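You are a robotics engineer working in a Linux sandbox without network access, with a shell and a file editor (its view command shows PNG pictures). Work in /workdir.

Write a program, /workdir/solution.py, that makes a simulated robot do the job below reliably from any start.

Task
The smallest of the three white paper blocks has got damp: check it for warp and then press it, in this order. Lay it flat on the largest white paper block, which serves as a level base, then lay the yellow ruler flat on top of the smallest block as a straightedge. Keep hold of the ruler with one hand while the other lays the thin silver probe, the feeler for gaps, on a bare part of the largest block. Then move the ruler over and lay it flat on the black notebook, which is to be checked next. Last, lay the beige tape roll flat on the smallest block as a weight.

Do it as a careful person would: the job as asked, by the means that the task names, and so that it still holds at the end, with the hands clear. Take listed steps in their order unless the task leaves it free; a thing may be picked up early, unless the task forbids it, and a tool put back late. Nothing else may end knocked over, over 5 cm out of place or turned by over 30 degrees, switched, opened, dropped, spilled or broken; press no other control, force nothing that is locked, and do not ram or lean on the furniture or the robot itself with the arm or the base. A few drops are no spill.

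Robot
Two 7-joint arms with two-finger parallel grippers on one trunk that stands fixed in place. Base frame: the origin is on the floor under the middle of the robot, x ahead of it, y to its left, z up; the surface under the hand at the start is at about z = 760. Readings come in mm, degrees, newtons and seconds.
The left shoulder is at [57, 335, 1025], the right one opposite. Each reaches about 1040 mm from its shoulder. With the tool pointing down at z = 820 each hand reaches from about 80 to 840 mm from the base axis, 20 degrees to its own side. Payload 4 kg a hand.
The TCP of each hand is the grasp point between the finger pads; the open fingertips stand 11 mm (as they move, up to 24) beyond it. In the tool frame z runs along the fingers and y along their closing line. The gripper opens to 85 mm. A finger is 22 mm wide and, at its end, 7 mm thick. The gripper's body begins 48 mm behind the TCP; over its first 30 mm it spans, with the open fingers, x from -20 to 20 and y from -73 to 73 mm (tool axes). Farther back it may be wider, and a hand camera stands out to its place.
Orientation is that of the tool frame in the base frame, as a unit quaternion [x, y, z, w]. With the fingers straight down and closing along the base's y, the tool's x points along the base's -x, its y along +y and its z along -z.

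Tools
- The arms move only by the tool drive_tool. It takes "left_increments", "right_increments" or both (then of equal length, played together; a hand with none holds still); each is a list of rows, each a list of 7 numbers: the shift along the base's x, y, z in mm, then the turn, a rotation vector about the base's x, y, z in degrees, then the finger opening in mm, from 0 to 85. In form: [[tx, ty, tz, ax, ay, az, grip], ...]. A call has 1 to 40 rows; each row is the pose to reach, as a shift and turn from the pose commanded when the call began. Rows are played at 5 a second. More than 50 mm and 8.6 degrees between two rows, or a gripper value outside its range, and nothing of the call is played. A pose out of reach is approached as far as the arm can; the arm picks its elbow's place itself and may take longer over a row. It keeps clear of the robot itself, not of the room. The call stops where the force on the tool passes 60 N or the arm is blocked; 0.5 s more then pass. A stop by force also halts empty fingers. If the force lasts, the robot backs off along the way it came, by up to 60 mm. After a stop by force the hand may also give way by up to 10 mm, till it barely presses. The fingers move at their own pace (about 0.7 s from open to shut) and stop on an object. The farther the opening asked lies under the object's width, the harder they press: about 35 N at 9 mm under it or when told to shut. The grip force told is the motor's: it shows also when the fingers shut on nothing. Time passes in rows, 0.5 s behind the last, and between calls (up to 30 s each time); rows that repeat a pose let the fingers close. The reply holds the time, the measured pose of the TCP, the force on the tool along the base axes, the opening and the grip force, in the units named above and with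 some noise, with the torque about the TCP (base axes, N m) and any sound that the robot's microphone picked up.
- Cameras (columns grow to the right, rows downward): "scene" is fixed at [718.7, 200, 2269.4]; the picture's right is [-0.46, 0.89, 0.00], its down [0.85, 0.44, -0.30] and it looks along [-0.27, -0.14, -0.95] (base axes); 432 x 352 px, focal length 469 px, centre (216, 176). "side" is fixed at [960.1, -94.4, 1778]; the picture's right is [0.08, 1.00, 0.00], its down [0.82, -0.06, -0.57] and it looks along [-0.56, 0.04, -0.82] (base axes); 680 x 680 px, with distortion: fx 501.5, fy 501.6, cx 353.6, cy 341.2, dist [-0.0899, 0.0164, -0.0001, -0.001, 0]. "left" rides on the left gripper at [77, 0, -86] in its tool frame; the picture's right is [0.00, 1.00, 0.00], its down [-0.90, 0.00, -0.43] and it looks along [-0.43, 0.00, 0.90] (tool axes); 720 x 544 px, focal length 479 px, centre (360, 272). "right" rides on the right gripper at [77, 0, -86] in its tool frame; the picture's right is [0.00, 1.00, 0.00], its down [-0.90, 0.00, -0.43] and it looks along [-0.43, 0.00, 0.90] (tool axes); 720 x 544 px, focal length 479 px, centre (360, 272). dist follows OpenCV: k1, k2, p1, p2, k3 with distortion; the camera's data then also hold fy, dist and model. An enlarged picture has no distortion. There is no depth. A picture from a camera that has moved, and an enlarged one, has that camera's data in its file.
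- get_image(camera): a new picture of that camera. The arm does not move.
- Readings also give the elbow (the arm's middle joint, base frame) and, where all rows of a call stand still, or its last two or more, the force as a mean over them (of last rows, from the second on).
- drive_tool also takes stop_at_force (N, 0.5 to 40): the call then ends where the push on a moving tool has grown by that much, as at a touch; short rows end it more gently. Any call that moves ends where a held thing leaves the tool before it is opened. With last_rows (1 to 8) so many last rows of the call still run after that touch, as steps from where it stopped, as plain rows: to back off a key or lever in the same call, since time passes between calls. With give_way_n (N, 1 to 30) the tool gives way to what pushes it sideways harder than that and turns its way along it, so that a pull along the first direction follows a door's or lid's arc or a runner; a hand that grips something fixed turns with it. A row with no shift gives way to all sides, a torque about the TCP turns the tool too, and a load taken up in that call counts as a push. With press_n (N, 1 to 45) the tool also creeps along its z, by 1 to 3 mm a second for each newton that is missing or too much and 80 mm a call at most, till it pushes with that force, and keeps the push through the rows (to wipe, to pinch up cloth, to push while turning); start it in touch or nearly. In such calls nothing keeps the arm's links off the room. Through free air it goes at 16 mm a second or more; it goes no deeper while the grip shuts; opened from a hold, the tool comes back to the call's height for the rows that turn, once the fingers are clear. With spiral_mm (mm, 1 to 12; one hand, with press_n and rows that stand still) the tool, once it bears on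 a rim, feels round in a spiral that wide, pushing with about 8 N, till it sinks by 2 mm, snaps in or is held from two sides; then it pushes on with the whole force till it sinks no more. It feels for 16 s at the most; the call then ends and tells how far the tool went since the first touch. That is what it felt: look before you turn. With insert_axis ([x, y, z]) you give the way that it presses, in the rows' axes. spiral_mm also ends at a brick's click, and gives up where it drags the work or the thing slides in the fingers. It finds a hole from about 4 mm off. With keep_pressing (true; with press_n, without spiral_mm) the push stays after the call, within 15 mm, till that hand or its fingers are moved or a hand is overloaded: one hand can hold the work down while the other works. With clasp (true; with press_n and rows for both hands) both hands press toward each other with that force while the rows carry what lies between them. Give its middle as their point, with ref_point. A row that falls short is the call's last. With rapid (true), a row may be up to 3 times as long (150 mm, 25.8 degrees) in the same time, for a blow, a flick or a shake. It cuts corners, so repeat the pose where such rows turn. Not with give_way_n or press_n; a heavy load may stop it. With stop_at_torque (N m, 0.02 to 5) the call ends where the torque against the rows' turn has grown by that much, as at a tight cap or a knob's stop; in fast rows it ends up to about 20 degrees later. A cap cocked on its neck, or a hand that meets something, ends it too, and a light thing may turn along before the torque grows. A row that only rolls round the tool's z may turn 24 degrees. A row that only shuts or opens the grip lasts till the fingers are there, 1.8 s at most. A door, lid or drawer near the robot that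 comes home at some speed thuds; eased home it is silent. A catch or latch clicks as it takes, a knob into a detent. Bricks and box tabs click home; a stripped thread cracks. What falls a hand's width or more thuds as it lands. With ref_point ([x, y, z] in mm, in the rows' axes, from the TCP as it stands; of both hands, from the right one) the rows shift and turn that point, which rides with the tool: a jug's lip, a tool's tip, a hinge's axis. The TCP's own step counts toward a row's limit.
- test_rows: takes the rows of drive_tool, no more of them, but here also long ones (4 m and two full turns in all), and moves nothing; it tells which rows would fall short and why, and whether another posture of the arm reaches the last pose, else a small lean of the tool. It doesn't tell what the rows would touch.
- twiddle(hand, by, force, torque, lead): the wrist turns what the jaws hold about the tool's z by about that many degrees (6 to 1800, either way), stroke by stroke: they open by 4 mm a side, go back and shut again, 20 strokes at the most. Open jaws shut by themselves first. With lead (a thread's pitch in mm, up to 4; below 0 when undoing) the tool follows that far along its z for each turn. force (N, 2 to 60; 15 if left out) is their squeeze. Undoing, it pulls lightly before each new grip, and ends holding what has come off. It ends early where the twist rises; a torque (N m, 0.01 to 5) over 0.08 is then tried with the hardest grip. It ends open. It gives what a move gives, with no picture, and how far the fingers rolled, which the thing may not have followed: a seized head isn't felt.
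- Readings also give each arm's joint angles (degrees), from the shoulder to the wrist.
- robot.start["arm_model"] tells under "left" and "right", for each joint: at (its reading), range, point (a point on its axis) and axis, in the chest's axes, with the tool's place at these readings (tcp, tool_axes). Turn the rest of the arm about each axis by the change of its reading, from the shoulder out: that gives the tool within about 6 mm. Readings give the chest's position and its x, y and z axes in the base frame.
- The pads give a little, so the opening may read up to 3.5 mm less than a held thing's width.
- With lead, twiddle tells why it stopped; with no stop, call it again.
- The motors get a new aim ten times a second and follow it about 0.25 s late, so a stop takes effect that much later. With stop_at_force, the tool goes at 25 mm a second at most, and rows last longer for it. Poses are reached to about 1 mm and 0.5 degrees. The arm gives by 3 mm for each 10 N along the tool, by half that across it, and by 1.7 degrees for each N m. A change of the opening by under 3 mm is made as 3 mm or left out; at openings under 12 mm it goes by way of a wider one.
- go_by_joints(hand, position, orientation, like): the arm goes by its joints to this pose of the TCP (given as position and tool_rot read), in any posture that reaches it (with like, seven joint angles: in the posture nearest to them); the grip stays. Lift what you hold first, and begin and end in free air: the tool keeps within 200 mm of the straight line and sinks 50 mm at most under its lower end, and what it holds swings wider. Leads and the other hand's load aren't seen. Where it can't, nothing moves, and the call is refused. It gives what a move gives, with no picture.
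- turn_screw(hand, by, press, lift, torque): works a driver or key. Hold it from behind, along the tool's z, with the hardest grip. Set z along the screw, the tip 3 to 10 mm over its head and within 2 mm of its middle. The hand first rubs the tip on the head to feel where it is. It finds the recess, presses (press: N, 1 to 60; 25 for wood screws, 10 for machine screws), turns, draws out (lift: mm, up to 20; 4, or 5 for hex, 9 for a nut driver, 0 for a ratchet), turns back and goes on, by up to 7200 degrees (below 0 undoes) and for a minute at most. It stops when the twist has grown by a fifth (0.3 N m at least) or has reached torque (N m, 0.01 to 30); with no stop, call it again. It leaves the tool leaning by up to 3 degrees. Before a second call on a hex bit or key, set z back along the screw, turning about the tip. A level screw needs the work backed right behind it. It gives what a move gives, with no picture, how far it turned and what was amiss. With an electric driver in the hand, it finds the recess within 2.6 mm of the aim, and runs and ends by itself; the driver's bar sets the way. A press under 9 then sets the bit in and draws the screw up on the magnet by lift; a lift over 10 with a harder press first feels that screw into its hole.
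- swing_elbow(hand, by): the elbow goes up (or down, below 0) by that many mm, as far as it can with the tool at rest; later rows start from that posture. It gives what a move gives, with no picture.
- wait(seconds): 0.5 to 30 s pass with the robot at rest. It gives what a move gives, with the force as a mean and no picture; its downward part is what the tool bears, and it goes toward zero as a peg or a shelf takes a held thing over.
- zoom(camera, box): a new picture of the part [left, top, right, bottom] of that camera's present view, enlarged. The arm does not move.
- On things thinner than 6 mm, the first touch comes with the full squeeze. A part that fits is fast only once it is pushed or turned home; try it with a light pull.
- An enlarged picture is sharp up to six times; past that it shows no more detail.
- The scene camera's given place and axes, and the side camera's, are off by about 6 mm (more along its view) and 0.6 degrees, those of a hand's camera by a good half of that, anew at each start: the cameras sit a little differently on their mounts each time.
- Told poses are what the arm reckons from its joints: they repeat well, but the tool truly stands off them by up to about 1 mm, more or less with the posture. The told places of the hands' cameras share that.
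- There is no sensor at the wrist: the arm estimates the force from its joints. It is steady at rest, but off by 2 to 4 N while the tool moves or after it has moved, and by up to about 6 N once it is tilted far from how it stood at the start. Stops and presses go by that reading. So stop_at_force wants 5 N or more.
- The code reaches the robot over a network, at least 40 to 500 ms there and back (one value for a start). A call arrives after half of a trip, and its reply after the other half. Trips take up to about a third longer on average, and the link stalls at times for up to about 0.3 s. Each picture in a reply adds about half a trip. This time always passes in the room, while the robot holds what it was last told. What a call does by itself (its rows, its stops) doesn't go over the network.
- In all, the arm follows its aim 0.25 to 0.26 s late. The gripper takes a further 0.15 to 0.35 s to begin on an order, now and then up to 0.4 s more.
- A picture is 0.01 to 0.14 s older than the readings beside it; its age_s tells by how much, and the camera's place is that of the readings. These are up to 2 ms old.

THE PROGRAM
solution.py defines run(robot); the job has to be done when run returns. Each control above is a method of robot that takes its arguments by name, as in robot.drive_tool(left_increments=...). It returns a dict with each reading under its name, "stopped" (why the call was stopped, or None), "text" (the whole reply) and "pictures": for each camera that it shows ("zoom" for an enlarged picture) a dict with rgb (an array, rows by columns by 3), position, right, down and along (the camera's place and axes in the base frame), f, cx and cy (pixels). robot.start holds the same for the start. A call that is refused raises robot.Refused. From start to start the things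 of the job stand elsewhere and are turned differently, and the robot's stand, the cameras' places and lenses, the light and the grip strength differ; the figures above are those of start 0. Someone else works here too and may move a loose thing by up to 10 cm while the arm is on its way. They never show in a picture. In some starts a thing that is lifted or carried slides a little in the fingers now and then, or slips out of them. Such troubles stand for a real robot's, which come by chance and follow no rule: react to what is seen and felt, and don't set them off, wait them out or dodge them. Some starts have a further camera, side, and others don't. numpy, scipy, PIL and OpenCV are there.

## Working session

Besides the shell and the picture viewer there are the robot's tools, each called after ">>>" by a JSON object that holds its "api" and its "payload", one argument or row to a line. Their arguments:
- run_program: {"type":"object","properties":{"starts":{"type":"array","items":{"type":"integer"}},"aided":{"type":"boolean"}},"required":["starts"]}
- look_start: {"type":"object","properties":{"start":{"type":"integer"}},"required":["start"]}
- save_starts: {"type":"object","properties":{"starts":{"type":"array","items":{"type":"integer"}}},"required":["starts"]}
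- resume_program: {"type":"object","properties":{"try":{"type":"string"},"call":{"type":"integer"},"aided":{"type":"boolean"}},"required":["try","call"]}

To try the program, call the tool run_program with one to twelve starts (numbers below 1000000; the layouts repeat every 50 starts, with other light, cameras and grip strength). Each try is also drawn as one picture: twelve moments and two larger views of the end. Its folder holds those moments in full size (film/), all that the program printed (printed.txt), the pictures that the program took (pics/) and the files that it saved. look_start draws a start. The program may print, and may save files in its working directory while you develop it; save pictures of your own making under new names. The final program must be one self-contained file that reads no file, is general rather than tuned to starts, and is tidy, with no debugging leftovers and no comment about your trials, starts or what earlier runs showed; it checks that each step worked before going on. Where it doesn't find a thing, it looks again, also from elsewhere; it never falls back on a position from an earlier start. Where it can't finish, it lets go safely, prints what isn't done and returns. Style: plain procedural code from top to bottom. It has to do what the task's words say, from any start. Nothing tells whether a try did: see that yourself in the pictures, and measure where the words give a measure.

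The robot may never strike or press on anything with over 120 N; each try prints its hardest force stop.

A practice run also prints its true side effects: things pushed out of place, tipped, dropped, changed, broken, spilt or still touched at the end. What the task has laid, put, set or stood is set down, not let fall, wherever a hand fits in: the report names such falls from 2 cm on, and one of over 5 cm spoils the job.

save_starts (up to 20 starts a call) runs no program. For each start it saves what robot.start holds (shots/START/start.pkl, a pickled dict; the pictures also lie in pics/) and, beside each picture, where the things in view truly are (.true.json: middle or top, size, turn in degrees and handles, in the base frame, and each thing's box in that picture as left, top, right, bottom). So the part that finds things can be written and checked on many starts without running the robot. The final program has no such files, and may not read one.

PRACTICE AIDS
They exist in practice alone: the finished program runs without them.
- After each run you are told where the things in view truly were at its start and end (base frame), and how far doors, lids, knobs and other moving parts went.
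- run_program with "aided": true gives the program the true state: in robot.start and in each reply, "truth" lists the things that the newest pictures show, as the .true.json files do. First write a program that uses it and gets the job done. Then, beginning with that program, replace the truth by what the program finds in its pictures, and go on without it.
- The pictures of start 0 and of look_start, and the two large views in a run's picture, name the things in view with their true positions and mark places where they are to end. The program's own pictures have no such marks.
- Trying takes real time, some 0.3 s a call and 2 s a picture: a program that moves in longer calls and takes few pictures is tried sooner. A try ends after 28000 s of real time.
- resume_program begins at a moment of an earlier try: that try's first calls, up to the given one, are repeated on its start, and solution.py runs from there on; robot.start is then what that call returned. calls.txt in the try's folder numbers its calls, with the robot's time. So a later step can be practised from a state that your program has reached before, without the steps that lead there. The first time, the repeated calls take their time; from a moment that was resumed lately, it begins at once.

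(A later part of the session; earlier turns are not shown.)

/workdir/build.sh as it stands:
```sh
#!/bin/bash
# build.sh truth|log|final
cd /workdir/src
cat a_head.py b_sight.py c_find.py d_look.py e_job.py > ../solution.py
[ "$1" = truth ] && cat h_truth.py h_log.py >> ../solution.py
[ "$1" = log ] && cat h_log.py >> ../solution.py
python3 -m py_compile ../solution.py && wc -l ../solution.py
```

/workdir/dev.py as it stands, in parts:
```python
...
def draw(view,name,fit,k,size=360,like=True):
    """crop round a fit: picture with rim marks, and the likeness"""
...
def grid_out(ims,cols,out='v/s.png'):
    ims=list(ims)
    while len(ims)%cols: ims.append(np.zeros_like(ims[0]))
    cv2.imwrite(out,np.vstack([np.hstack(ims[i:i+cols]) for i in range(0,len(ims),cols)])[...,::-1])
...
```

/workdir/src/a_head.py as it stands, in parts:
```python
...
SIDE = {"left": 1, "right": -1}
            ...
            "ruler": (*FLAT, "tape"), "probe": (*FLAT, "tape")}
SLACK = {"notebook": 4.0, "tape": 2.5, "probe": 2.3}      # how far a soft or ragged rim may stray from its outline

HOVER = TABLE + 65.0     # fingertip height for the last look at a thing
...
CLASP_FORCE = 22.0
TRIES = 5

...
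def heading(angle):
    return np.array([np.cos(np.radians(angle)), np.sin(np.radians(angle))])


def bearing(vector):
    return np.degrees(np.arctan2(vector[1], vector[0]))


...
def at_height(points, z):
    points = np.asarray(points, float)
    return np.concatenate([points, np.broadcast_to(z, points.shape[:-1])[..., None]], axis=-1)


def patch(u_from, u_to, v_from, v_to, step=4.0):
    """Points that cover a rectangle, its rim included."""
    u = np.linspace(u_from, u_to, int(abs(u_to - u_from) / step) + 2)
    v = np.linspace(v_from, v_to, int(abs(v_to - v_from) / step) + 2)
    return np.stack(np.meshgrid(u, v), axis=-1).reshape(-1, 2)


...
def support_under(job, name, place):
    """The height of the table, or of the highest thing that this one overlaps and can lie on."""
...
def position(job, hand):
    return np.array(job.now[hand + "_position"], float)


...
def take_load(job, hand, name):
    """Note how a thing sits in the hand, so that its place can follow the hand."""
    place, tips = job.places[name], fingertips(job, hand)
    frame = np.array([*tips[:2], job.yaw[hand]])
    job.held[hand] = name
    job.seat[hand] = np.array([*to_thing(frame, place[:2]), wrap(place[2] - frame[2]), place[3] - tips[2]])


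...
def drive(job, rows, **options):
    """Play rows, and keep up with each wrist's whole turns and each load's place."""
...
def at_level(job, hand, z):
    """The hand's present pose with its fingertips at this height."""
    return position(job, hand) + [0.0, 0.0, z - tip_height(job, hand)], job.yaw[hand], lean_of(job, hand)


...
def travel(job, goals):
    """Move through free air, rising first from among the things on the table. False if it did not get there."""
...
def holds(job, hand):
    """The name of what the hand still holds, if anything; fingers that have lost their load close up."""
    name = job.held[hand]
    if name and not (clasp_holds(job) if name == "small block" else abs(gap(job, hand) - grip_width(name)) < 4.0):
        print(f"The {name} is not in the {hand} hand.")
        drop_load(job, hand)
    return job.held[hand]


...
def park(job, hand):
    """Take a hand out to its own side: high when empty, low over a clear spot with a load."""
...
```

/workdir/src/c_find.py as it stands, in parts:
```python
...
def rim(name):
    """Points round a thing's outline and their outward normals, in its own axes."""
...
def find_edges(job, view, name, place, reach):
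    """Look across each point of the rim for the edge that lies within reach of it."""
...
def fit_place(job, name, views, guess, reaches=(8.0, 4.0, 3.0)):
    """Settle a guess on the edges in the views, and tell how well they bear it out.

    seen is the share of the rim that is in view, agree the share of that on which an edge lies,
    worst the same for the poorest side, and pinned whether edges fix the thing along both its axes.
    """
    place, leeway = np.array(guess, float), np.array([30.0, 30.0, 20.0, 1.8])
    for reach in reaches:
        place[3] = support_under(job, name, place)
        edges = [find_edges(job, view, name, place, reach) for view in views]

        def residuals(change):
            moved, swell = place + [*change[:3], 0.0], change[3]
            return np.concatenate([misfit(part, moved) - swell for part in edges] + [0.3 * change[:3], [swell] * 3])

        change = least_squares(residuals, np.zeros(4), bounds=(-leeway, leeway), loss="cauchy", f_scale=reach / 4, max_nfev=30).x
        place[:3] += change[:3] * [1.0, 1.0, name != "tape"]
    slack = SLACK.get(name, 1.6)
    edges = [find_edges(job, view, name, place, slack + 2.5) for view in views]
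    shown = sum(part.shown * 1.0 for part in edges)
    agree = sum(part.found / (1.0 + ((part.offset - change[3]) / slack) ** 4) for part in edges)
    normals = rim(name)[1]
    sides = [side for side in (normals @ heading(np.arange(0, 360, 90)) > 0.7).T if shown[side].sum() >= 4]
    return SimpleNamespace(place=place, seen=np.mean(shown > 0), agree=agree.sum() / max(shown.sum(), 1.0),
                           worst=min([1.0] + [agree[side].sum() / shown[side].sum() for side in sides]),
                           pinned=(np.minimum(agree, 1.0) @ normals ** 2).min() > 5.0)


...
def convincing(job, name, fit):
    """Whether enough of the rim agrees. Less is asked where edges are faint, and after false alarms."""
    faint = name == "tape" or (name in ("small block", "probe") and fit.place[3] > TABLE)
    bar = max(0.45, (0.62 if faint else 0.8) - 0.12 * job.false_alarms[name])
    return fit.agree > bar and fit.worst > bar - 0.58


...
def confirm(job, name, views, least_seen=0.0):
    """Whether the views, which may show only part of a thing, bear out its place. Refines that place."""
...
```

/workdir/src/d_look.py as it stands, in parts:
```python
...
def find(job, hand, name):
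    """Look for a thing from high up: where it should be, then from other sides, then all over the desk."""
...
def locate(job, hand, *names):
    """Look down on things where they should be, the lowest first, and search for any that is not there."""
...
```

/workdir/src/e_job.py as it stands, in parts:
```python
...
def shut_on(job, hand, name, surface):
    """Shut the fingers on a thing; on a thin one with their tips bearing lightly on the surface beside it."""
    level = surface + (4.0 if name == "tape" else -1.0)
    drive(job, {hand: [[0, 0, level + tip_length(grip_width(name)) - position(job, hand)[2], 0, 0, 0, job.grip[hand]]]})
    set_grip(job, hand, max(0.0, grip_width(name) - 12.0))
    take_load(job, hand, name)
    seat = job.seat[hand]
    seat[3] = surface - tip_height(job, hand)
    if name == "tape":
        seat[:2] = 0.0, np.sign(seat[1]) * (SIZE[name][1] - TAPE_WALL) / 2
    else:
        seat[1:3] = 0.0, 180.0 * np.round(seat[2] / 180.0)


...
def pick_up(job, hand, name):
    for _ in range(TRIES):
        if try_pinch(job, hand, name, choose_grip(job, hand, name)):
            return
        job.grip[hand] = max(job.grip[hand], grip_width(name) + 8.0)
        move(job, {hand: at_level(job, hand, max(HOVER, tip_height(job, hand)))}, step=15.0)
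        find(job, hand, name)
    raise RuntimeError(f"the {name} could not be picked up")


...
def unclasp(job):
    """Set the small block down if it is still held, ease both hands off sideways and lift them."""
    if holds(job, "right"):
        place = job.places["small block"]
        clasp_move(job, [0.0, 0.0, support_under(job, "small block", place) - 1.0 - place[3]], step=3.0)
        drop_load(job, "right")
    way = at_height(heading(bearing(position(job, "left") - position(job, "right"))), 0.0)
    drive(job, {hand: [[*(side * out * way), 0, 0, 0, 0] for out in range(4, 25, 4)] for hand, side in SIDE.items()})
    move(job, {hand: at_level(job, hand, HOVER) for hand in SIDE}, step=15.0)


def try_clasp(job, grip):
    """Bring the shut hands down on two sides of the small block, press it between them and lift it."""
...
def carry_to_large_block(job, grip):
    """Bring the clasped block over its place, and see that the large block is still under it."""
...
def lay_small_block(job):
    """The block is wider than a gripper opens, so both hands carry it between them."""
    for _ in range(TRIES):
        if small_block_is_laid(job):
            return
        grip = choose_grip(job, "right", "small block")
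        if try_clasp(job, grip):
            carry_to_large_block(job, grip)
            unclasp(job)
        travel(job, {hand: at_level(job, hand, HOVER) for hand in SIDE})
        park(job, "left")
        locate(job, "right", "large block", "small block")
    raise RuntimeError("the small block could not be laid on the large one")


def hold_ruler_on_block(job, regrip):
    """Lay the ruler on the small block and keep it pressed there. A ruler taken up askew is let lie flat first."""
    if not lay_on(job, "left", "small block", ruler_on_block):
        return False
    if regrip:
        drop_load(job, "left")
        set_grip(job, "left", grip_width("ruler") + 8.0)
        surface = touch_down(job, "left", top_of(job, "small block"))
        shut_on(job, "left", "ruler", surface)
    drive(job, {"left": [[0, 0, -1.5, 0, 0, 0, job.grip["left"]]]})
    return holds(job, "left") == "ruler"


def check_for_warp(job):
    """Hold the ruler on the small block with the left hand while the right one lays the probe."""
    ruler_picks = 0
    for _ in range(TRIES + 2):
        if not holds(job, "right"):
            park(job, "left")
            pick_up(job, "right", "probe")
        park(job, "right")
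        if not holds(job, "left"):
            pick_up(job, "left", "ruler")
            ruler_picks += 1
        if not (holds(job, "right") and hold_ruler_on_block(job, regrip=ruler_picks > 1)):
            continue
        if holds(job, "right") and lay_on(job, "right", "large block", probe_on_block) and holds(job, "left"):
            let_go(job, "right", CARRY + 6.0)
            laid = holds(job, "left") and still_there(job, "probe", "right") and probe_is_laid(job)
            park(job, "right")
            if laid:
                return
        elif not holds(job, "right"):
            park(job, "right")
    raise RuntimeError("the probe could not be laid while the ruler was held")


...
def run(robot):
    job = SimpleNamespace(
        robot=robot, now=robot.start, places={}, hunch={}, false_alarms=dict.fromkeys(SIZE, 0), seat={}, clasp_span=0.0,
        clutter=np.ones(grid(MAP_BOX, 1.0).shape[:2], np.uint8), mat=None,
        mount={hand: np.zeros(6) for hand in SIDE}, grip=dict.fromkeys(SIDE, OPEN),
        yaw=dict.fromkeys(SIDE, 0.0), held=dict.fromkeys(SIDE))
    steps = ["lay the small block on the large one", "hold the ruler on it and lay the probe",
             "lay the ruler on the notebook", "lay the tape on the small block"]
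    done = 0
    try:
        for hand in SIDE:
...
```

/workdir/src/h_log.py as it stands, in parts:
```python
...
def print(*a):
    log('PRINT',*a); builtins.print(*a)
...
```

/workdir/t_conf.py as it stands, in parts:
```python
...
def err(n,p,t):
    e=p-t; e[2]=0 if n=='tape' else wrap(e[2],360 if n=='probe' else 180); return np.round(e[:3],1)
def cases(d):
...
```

```bash
cd /workdir && time python3 t_conf.py '011_*' | cut -c1-190 > /tmp/before.txt; cat /tmp/before.txt
python3 - <<'EOF'
p='/workdir/src/c_find.py'; s=open(p).read()
old=s[s.index("    slack = SLACK.get(name, 1.6)\n"):s.index("    sides = [side for")]
new='''    slack, normals = SLACK.get(name, 1.6), rim(name)[1]
    edges = [find_edges(job, view, name, place, slack + 3.0) for view in views]
    shown = sum(part.shown * 1.0 for part in edges)
    strays = change[3] + patch(-CAMERA_PLAY, CAMERA_PLAY, -CAMERA_PLAY, CAMERA_PLAY, step=1.0) @ normals.T
    agree = sum(max(part.found / (1.0 + ((part.offset - strays) / slack) ** 4), key=np.sum) for part in edges)
'''
open(p,'w').write(s.replace(old,new))
p='/workdir/src/a_head.py'; s=open(p).read()
s=s.replace('''SLACK = {"notebook": 4.0, "tape": 2.5, "probe": 2.3}      # how far a soft or ragged rim may stray from its outline
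''','''SLACK = {"notebook": 4.0, "tape": 2.5, "probe": 2.3, "ruler": 2.5}      # how far a ragged or raised rim may stray
CAMERA_PLAY = 1.5        # how far one view may be off against the others
''')
open(p,'w').write(s)
EOF
time python3 t_conf.py '011_*' | cut -c1-190
```

```text
large block carry_to_large_block hi small block 760  pass 6/6 seen>=0.08 agree [1. 1. 1.] err 3.4 0.4 | false 8/48 a90 1.00 
large block lay_on hi probe 760                      pass 6/6 seen>=0.08 agree [1. 1. 1.] err 2.7 0.6 | false 6/48 a90 0.82 
large block lay_on lo probe 760                      pass 6/6 seen>=0.07 agree [1. 1. 1.] err 2.6 0.6 | false 8/48 a90 0.93 
large block locate hi None 760                       pass 23/23 seen>=0.78 agree [1. 1. 1.] err 3.1 0.4 | false 2/184 a90 0.63 
notebook lay_on hi ruler 760                         pass 10/10 seen>=0.15 agree [0.91 0.95 0.96] err 3.3 3.5 | false 9/80 a90 0.92 
notebook locate hi None 760                          pass 10/10 seen>=0.77 agree [0.95 0.96 0.96] err 4.3 0.5 | false 0/80 a90 0.52 
probe check_for_warp hi None 770                     pass 6/6 seen>=0.32 agree [0.88 0.9  0.94] err 5.4 3.2 | false 5/48 a90 0.77 
probe locate hi None 770                             pass 4/5 seen>=1.00 agree [0.62 0.8  0.81] err 4.3 4.1 | false 0/40 a90 0.48 [('start55', 29)]
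probe try_pinch hi None 760                          pass 6/6 seen>=0.46 agree [0.99 0.99 1.  ] err 2.7 0.9 | false 4/48 a90 0.78 
probe try_pinch lo None 760                          pass 6/6 seen>=0.21 agree [1. 1. 1.] err 4.0 1.5 | false 3/48 a90 0.79 
ruler locate hi None 772                             pass 3/3 seen>=1.00 agree [1. 1. 1.] err 1.6 0.5 | false 0/24 a90 0.77 
ruler try_pinch hi None 760                          pass 6/7 seen>=0.57 agree [0.94 1.   1.  ] err 3.5 0.6 | false 2/56 a90 0.92 [('start52', 19)]
ruler try_pinch hi None 772                          pass 1/1 seen>=0.68 agree [1.] err 2.0 0.2 | false 0/8 a90 0.92 
ruler try_pinch hi None 780                          pass 3/3 seen>=0.51 agree [1. 1. 1.] err 1.4 0.6 | false 2/24 a90 0.93 
ruler try_pinch lo None 760                          pass 7/7 seen>=0.21 agree [1. 1. 1.] err 4.1 0.6 | false 13/56 a90 1.00 
ruler try_pinch lo None 772                          pass 1/1 seen>=0.24 agree [1.] err 1.4 0.2 | false 2/8 a90 1.00 
ruler try_pinch lo None 780                          pass 3/3 seen>=0.21 agree [1. 1. 1.] err 2.0 0.6 | false 5/24 a90 1.00 
small block lay_on hi ruler 770                      pass 7/7 seen>=0.31 agree [0.84 0.91 1.  ] err 2.8 0.6 | false 20/56 a90 0.92 
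small block lay_on hi tape 770                       pass 10/10 seen>=0.02 agree [0.91 0.95 1.  ] err 3.7 1.3 | false 22/80 a90 1.00 
small block lay_on lo ruler 770                      pass 6/6 seen>=0.29 agree [1. 1. 1.] err 2.3 0.6 | false 14/48 a90 0.98 
small block locate hi None 760                       pass 11/11 seen>=0.98 agree [1. 1. 1.] err 1.5 0.3 | false 0/88 a90 0.55 
small block locate hi None 770                       pass 15/16 seen>=0.43 agree [0.92 0.98 1.  ] err 2.5 0.4 | false 9/128 a90 0.62 [('start56', 30)]
small block try_clasp hi None 760                    pass 11/18 seen>=0.80 agree [0.71 0.72 0.73] err 2.9 1.1 | false 1/144 a90 0.70 [('start53', 6), ('start54', 16), ('start57', 6), ('start
small block try_clasp lo None 760                    pass 6/10 seen>=0.39 agree [0.73 0.74 0.74] err 1.9 1.4 | false 5/80 a90 0.69 [('start54', 8), ('start54', 13), ('start54', 21), ('start5
tape locate hi None 780                              pass 5/5 seen>=1.00 agree [0.97 0.97 0.98] err 2.4 0.0 | false 0/40 a90 0.10 
tape try_pinch hi None 760                           pass 5/5 seen>=0.66 agree [0.99 0.99 0.99] err 2.7 0.0 | false 0/40 a90 0.21 
tape try_pinch lo None 760                           pass 5/5 seen>=0.19 agree [0.95 0.96 0.97] err 3.4 0.0 | false 0/40 a90 0.33 
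large block carry_to_large_block hi small block 760  pass 6/6 seen>=0.08 agree [1. 1. 1.] err 3.4 0.4 | false 8/48 a90 1.00 
large block lay_on hi probe 760                      pass 6/6 seen>=0.08 agree [1. 1. 1.] err 2.7 0.6 | false 6/48 a90 0.82 
large block lay_on lo probe 760                      pass 6/6 seen>=0.07 agree [1. 1. 1.] err 2.6 0.6 | false 8/48 a90 0.91 
large block locate hi None 760                       pass 23/23 seen>=0.78 agree [1. 1. 1.] err 3.1 0.4 | false 2/184 a90 0.63 
notebook lay_on hi ruler 760                         pass 10/10 seen>=0.15 agree [0.94 0.98 0.99] err 3.3 3.5 | false 9/80 a90 0.94 
notebook locate hi None 760                          pass 10/10 seen>=0.77 agree [0.96 0.97 0.97] err 4.3 0.5 | false 0/80 a90 0.52 
probe check_for_warp hi None 770                     pass 6/6 seen>=0.32 agree [0.88 0.94 0.94] err 5.4 3.2 | false 8/48 a90 0.79 
probe locate hi None 770                             pass 4/5 seen>=1.00 agree [0.62 0.78 0.8 ] err 4.3 4.1 | false 0/40 a90 0.50 [('start55', 29)]
probe try_pinch hi None 760                          pass 6/6 seen>=0.46 agree [0.99 0.99 1.  ] err 2.7 0.9 | false 4/48 a90 0.79 
probe try_pinch lo None 760                          pass 6/6 seen>=0.21 agree [1. 1. 1.] err 4.0 1.5 | false 3/48 a90 0.79 
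ruler locate hi None 772                             pass 3/3 seen>=1.00 agree [1. 1. 1.] err 1.6 0.5 | false 0/24 a90 0.77 
ruler try_pinch hi None 760                          pass 7/7 seen>=0.56 agree [0.96 1.   1.  ] err 3.5 0.6 | false 2/56 a90 0.92 
ruler try_pinch hi None 772                          pass 1/1 seen>=0.68 agree [1.] err 2.0 0.2 | false 1/8 a90 0.94 
ruler try_pinch hi None 780                          pass 3/3 seen>=0.48 agree [1. 1. 1.] err 1.4 0.6 | false 2/24 a90 0.92 
ruler try_pinch lo None 760                          pass 7/7 seen>=0.18 agree [1. 1. 1.] err 4.1 0.6 | false 12/56 a90 1.00 
ruler try_pinch lo None 772                          pass 1/1 seen>=0.21 agree [1.] err 1.4 0.2 | false 2/8 a90 1.00 
ruler try_pinch lo None 780                          pass 3/3 seen>=0.19 agree [1. 1. 1.] err 2.0 0.6 | false 5/24 a90 1.00 
small block lay_on hi ruler 770                      pass 7/7 seen>=0.31 agree [0.84 0.91 1.  ] err 2.8 0.6 | false 18/56 a90 0.92 
small block lay_on hi tape 770                       pass 10/10 seen>=0.02 agree [0.91 0.95 1.  ] err 3.7 1.3 | false 19/80 a90 1.00 
small block lay_on lo ruler 770                      pass 6/6 seen>=0.28 agree [1. 1. 1.] err 2.3 0.6 | false 15/48 a90 0.98 
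small block locate hi None 760                       pass 11/11 seen>=0.98 agree [1. 1. 1.] err 1.5 0.3 | false 0/88 a90 0.54 
small block locate hi None 770                       pass 14/16 seen>=0.42 agree [0.92 0.98 1.  ] err 2.5 0.4 | false 7/128 a90 0.60 [('start52', 38), ('start56', 30)]
small block try_clasp hi None 760                    pass 17/18 seen>=0.80 agree [0.82 0.87 0.9 ] err 2.9 1.1 | false 2/144 a90 0.74 [('start53', 6)]
small block try_clasp lo None 760                    pass 8/10 seen>=0.39 agree [0.78 0.8  0.86] err 1.9 1.4 | false 5/80 a90 0.73 [('start54', 8), ('start54', 13)]
tape locate hi None 780                              pass 5/5 seen>=1.00 agree [0.97 0.98 0.98] err 2.4 0.0 | false 0/40 a90 0.11 
tape try_pinch hi None 760                           pass 5/5 seen>=0.64 agree [0.99 0.99 0.99] err 2.7 0.0 | false 0/40 a90 0.21 
tape try_pinch lo None 760                           pass 5/5 seen>=0.19 agree [0.95 0.96 0.97] err 3.4 0.0 | false 0/40 a90 0.34 
real	0m19.714s
user	0m37.737s
sys	0m0.177s

real	0m19.650s
user	0m37.665s
sys	0m0.140s
```

```bash
cd /workdir && cat > t_pick.py <<'EOF'
import sys
from t_conf import *
ims=[]
for a in sys.argv[1:]:
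    d,i=a.split(':'); rng=np.random.default_rng(0)
    for key,job,V,n,c in cases('runs/'+d):
        t=job.places[n].copy(); g=t+[*rng.normal(0,1.5,2),rng.normal(0,0.6),0]; [ (rng.uniform(30,90),rng.normal(0,4),rng.normal(0,1.5)) for _ in range(8)]
        if c['views'][0]==int(i):
            job.places[n]=g; ok=confirm(job,n,V); f=job.fits[0]; print(a,n,ok,f.seen,f.agree,f.worst,err(n,f.place,t),[np.round(job.mount[h],1) for h in SIDE])
            ims+=[draw(v,n,f,k,size=380) for k,v in enumerate(V)]
grid_out(ims,2)
EOF
python3 t_pick.py 011_start54:8 011_start53:6 011_start52:38 011_start56:30
```

```text
011_start54:8 small block False 0.3877551020408163 0.7951880490660475 0.6635295003343185 [ 1.2 -0.8 -0.2] [array([ 0.3,  2.3,  3.2, -0.2,  0.2, -0.2]), array([ 0.5,  2.3, -8.7,  0.1,  0.3, -0.2])]
011_start53:6 small block False 0.8571428571428571 0.8246376269484158 0.053125084635246296 [-2.4 -2.8  0.4] [array([ 1.8, -0.3, -2.6,  0.1,  0.1,  0.2]), array([-0.7,  2.7, -3.6,  0. ,  0. , -0.4])]
011_start52:38 small block True 0.4489795918367347 0.999719230948611 0.9987104735314858 [-0.1  0.2  0.3] [array([-0. , -2.1, -5.3, -0. , -0.1,  0. ]), array([-2.1, -1.3, 12.8, -0. , -0.3, -0.2])]
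011_start52:38 tape True 1.0 0.9910978532786843 0.98460191470758 [-0.8  0.6  0. ] [array([-0. , -2.1, -5.3, -0. , -0.1,  0. ]), array([-2.1, -1.3, 12.8, -0. , -0.3, -0.2])]
011_start56:30 small block True 0.41836734693877553 0.999994415636525 0.999971424452907 [-1.   1.1  0. ] [array([-0. , -3.7,  2.4,  0.2,  0.1, -0.4]), array([-0.1,  0.3,  5.5,  0. ,  0.1, -0. ])]
011_start56:30 tape True 1.0 0.9805326271198409 0.9475955339374632 [-0.5  1.6  0. ] [array([-0. , -3.7,  2.4,  0.2,  0.1, -0.4]), array([-0.1,  0.3,  5.5,  0. ,  0.1, -0. ])]
```

View /workdir/v/s.png

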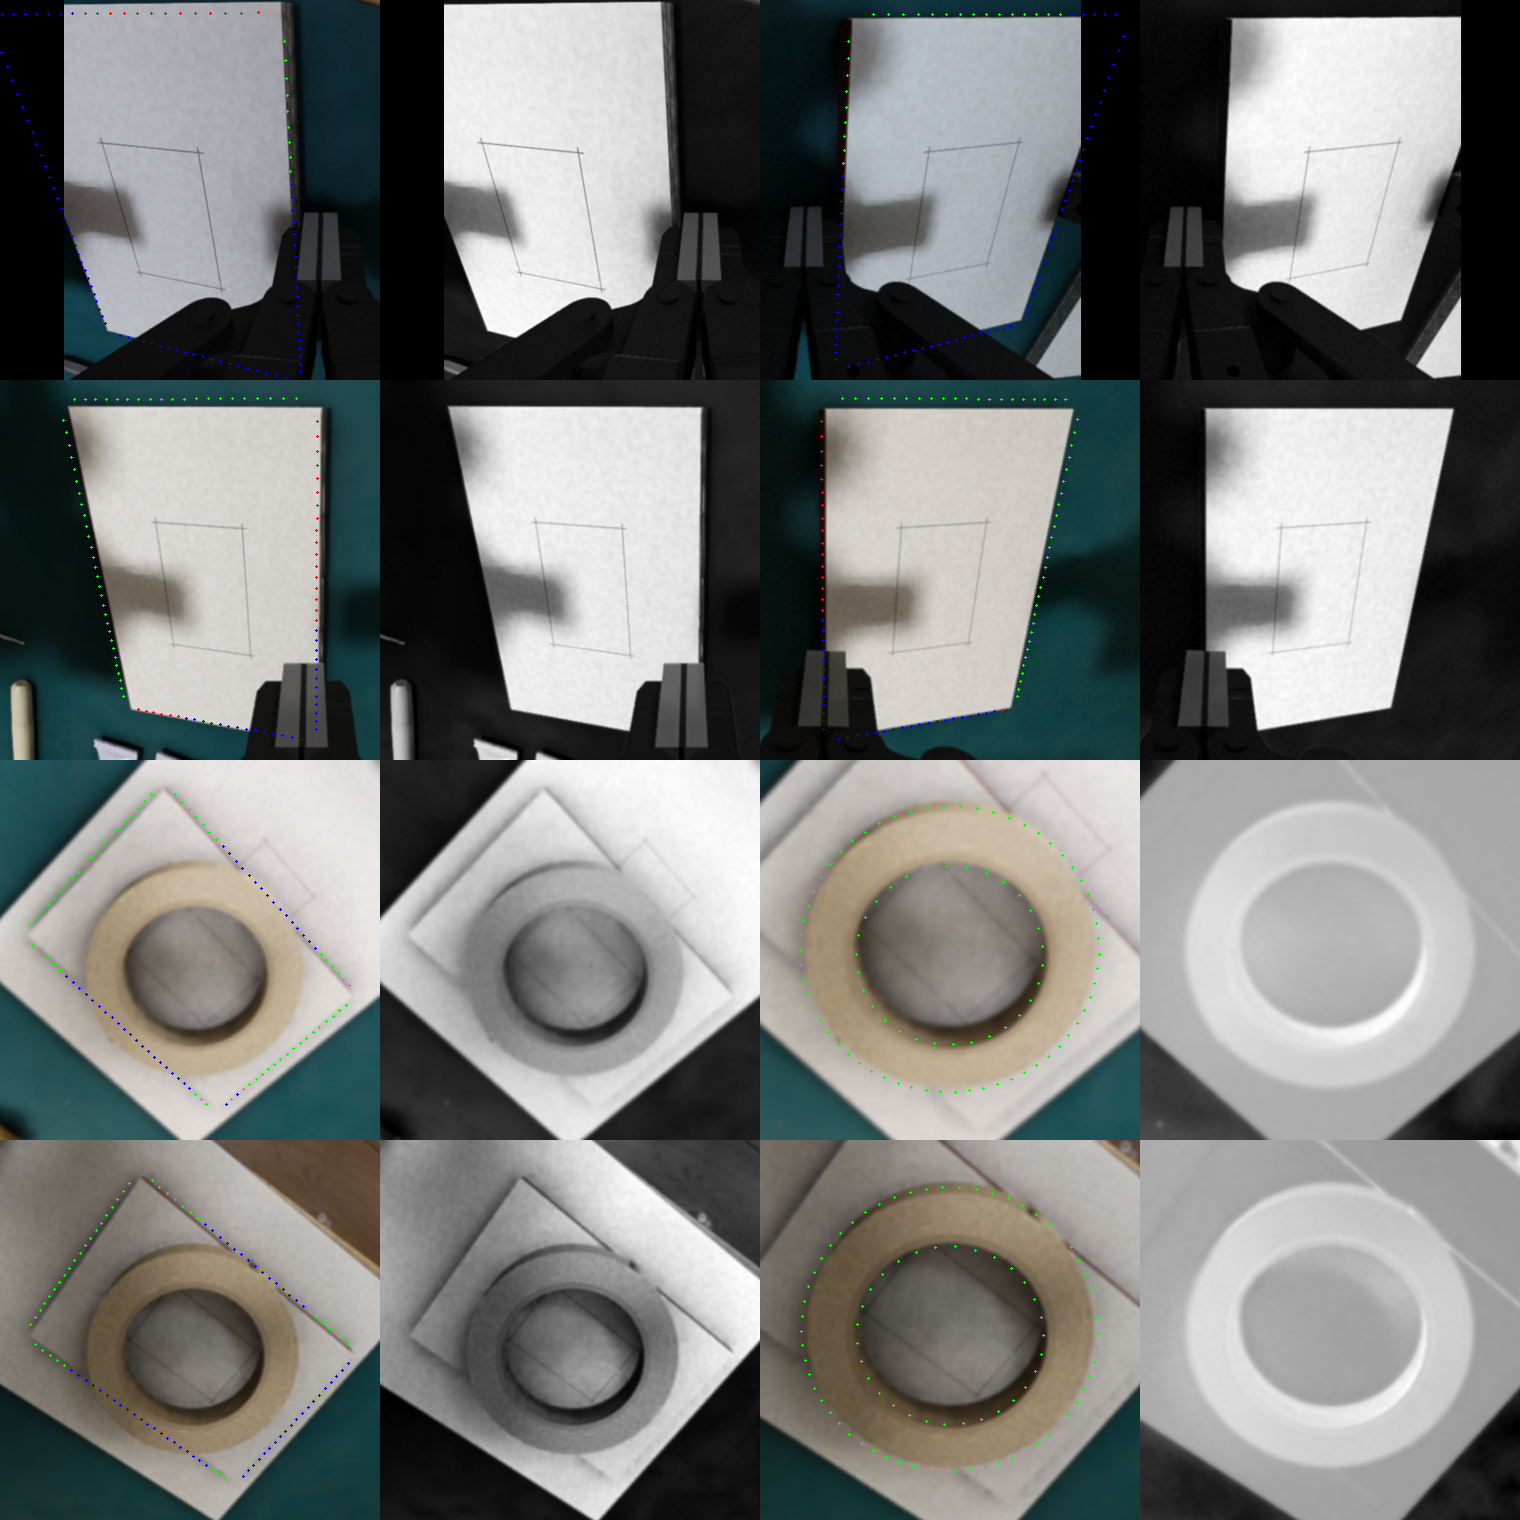

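```bash
cd /workdir && python3 - <<'EOF'
import re
def sub(f,a,b,n=1):
    p='/workdir/'+f; s=open(p).read(); assert s.count(a)>=1,(f,a); open(p,'w').write(s.replace(a,b))
sub('src/a_head.py','CAMERA_PLAY = 1.5 ','CAMERA_PLAY = 2.0 ')
sub('src/a_head.py','TRIES = 5','TRIES = 8')
sub('src/a_head.py','''    job.held[hand] = name
    job.seat[hand] = np.array''','''    job.held[hand], job.leniency[name] = name, 0
    job.seat[hand] = np.array''')
sub('src/a_head.py','''        print(f"The {name} is not in the {hand} hand.")
''','''        print(f"The {name} is not in the {hand} hand.")
        job.leniency[name] += 2
''')
sub('src/c_find.py','''Less is asked where edges are faint, and after false alarms."""''','''Less is asked where edges are faint, after false alarms,
    and of a thing that has slipped from the hand and may lie askew.
    """''')
sub('src/c_find.py','job.false_alarms[name]','job.leniency[name]')
sub('src/c_find.py','slack = SLACK.get(name, 1.6), rim' if False else 'SLACK.get(name, 1.6), rim','SLACK.get(name, 1.8), rim')
sub('src/e_job.py','false_alarms=','leniency=')
sub('dev.py','false_alarms=','leniency=')
sub('src/e_job.py','''    level = surface + (4.0 if name == "tape" else -1.0)
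''','''    level = surface + {"tape": 4.0, "probe": -1.0, "ruler": -3.0}[name]
''')
sub('src/e_job.py','''[[0, 0, -1.5, 0, 0, 0, job.grip["left"]]]''','''[[0, 0, -3.0, 0, 0, 0, job.grip["left"]]]''')
sub('src/e_job.py','''support_under(job, "small block", place) - 1.0 - place[3]]''','''support_under(job, "small block", place) - place[3]]''')
sub('src/e_job.py','''    way = at_height(heading(bearing(position(job, "left") - position(job, "right"))), 0.0)
    drive(job, {hand: [[*(side * out * way), 0, 0, 0, 0] for out in range(4, 25, 4)] for hand, side in SIDE.items()})
''','''    way = heading(bearing(position(job, "left") - position(job, "right")))
    steps = ((4, 0), (8, 0), (12, 1), (16, 2), (20, 4), (24, 7))
    drive(job, {hand: [[*(side * out * way), up, 0, 0, 0, 0] for out, up in steps] for hand, side in SIDE.items()})
''')
sub('src/e_job.py','''        if try_clasp(job, grip):
            carry_to_large_block(job, grip)
            unclasp(job)
        travel(job, {hand: at_level(job, hand, HOVER) for hand in SIDE})
        park(job, "left")
        locate(job, "right", "large block", "small block")
''','''        clasped = try_clasp(job, grip)
        if clasped:
            carry_to_large_block(job, grip)
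            unclasp(job)
        travel(job, {hand: at_level(job, hand, HOVER) for hand in SIDE})
        park(job, "left")
        if clasped:
            locate(job, "right", "large block", "small block")
        else:
            find(job, "right", "small block")
''')
sub('src/e_job.py','for _ in range(TRIES + 2):','for _ in range(TRIES):')
EOF
python3 t_conf.py '011_*' | cut -c1-190 | grep -E "clasp|small block lay|large block carry"; ./build.sh log
```

```text
large block carry_to_large_block hi small block 760  pass 6/6 seen>=0.08 agree [1. 1. 1.] err 3.4 0.4 | false 8/48 a90 1.00 
small block lay_on hi ruler 770                      pass 7/7 seen>=0.31 agree [0.83 0.88 1.  ] err 2.8 0.6 | false 20/56 a90 0.91 
small block lay_on hi tape 770                       pass 10/10 seen>=0.02 agree [0.91 0.95 1.  ] err 3.7 1.3 | false 19/80 a90 0.99 
small block lay_on lo ruler 770                      pass 6/6 seen>=0.28 agree [1. 1. 1.] err 2.3 0.6 | false 15/48 a90 0.97 
small block try_clasp hi None 760                    pass 17/18 seen>=0.79 agree [0.83 0.88 0.95] err 2.9 1.1 | false 3/144 a90 0.76 [('start53', 6)]
small block try_clasp lo None 760                    pass 10/10 seen>=0.38 agree [0.86 0.9  0.96] err 1.9 1.4 | false 5/80 a90 0.74 
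1335 ../solution.py
```

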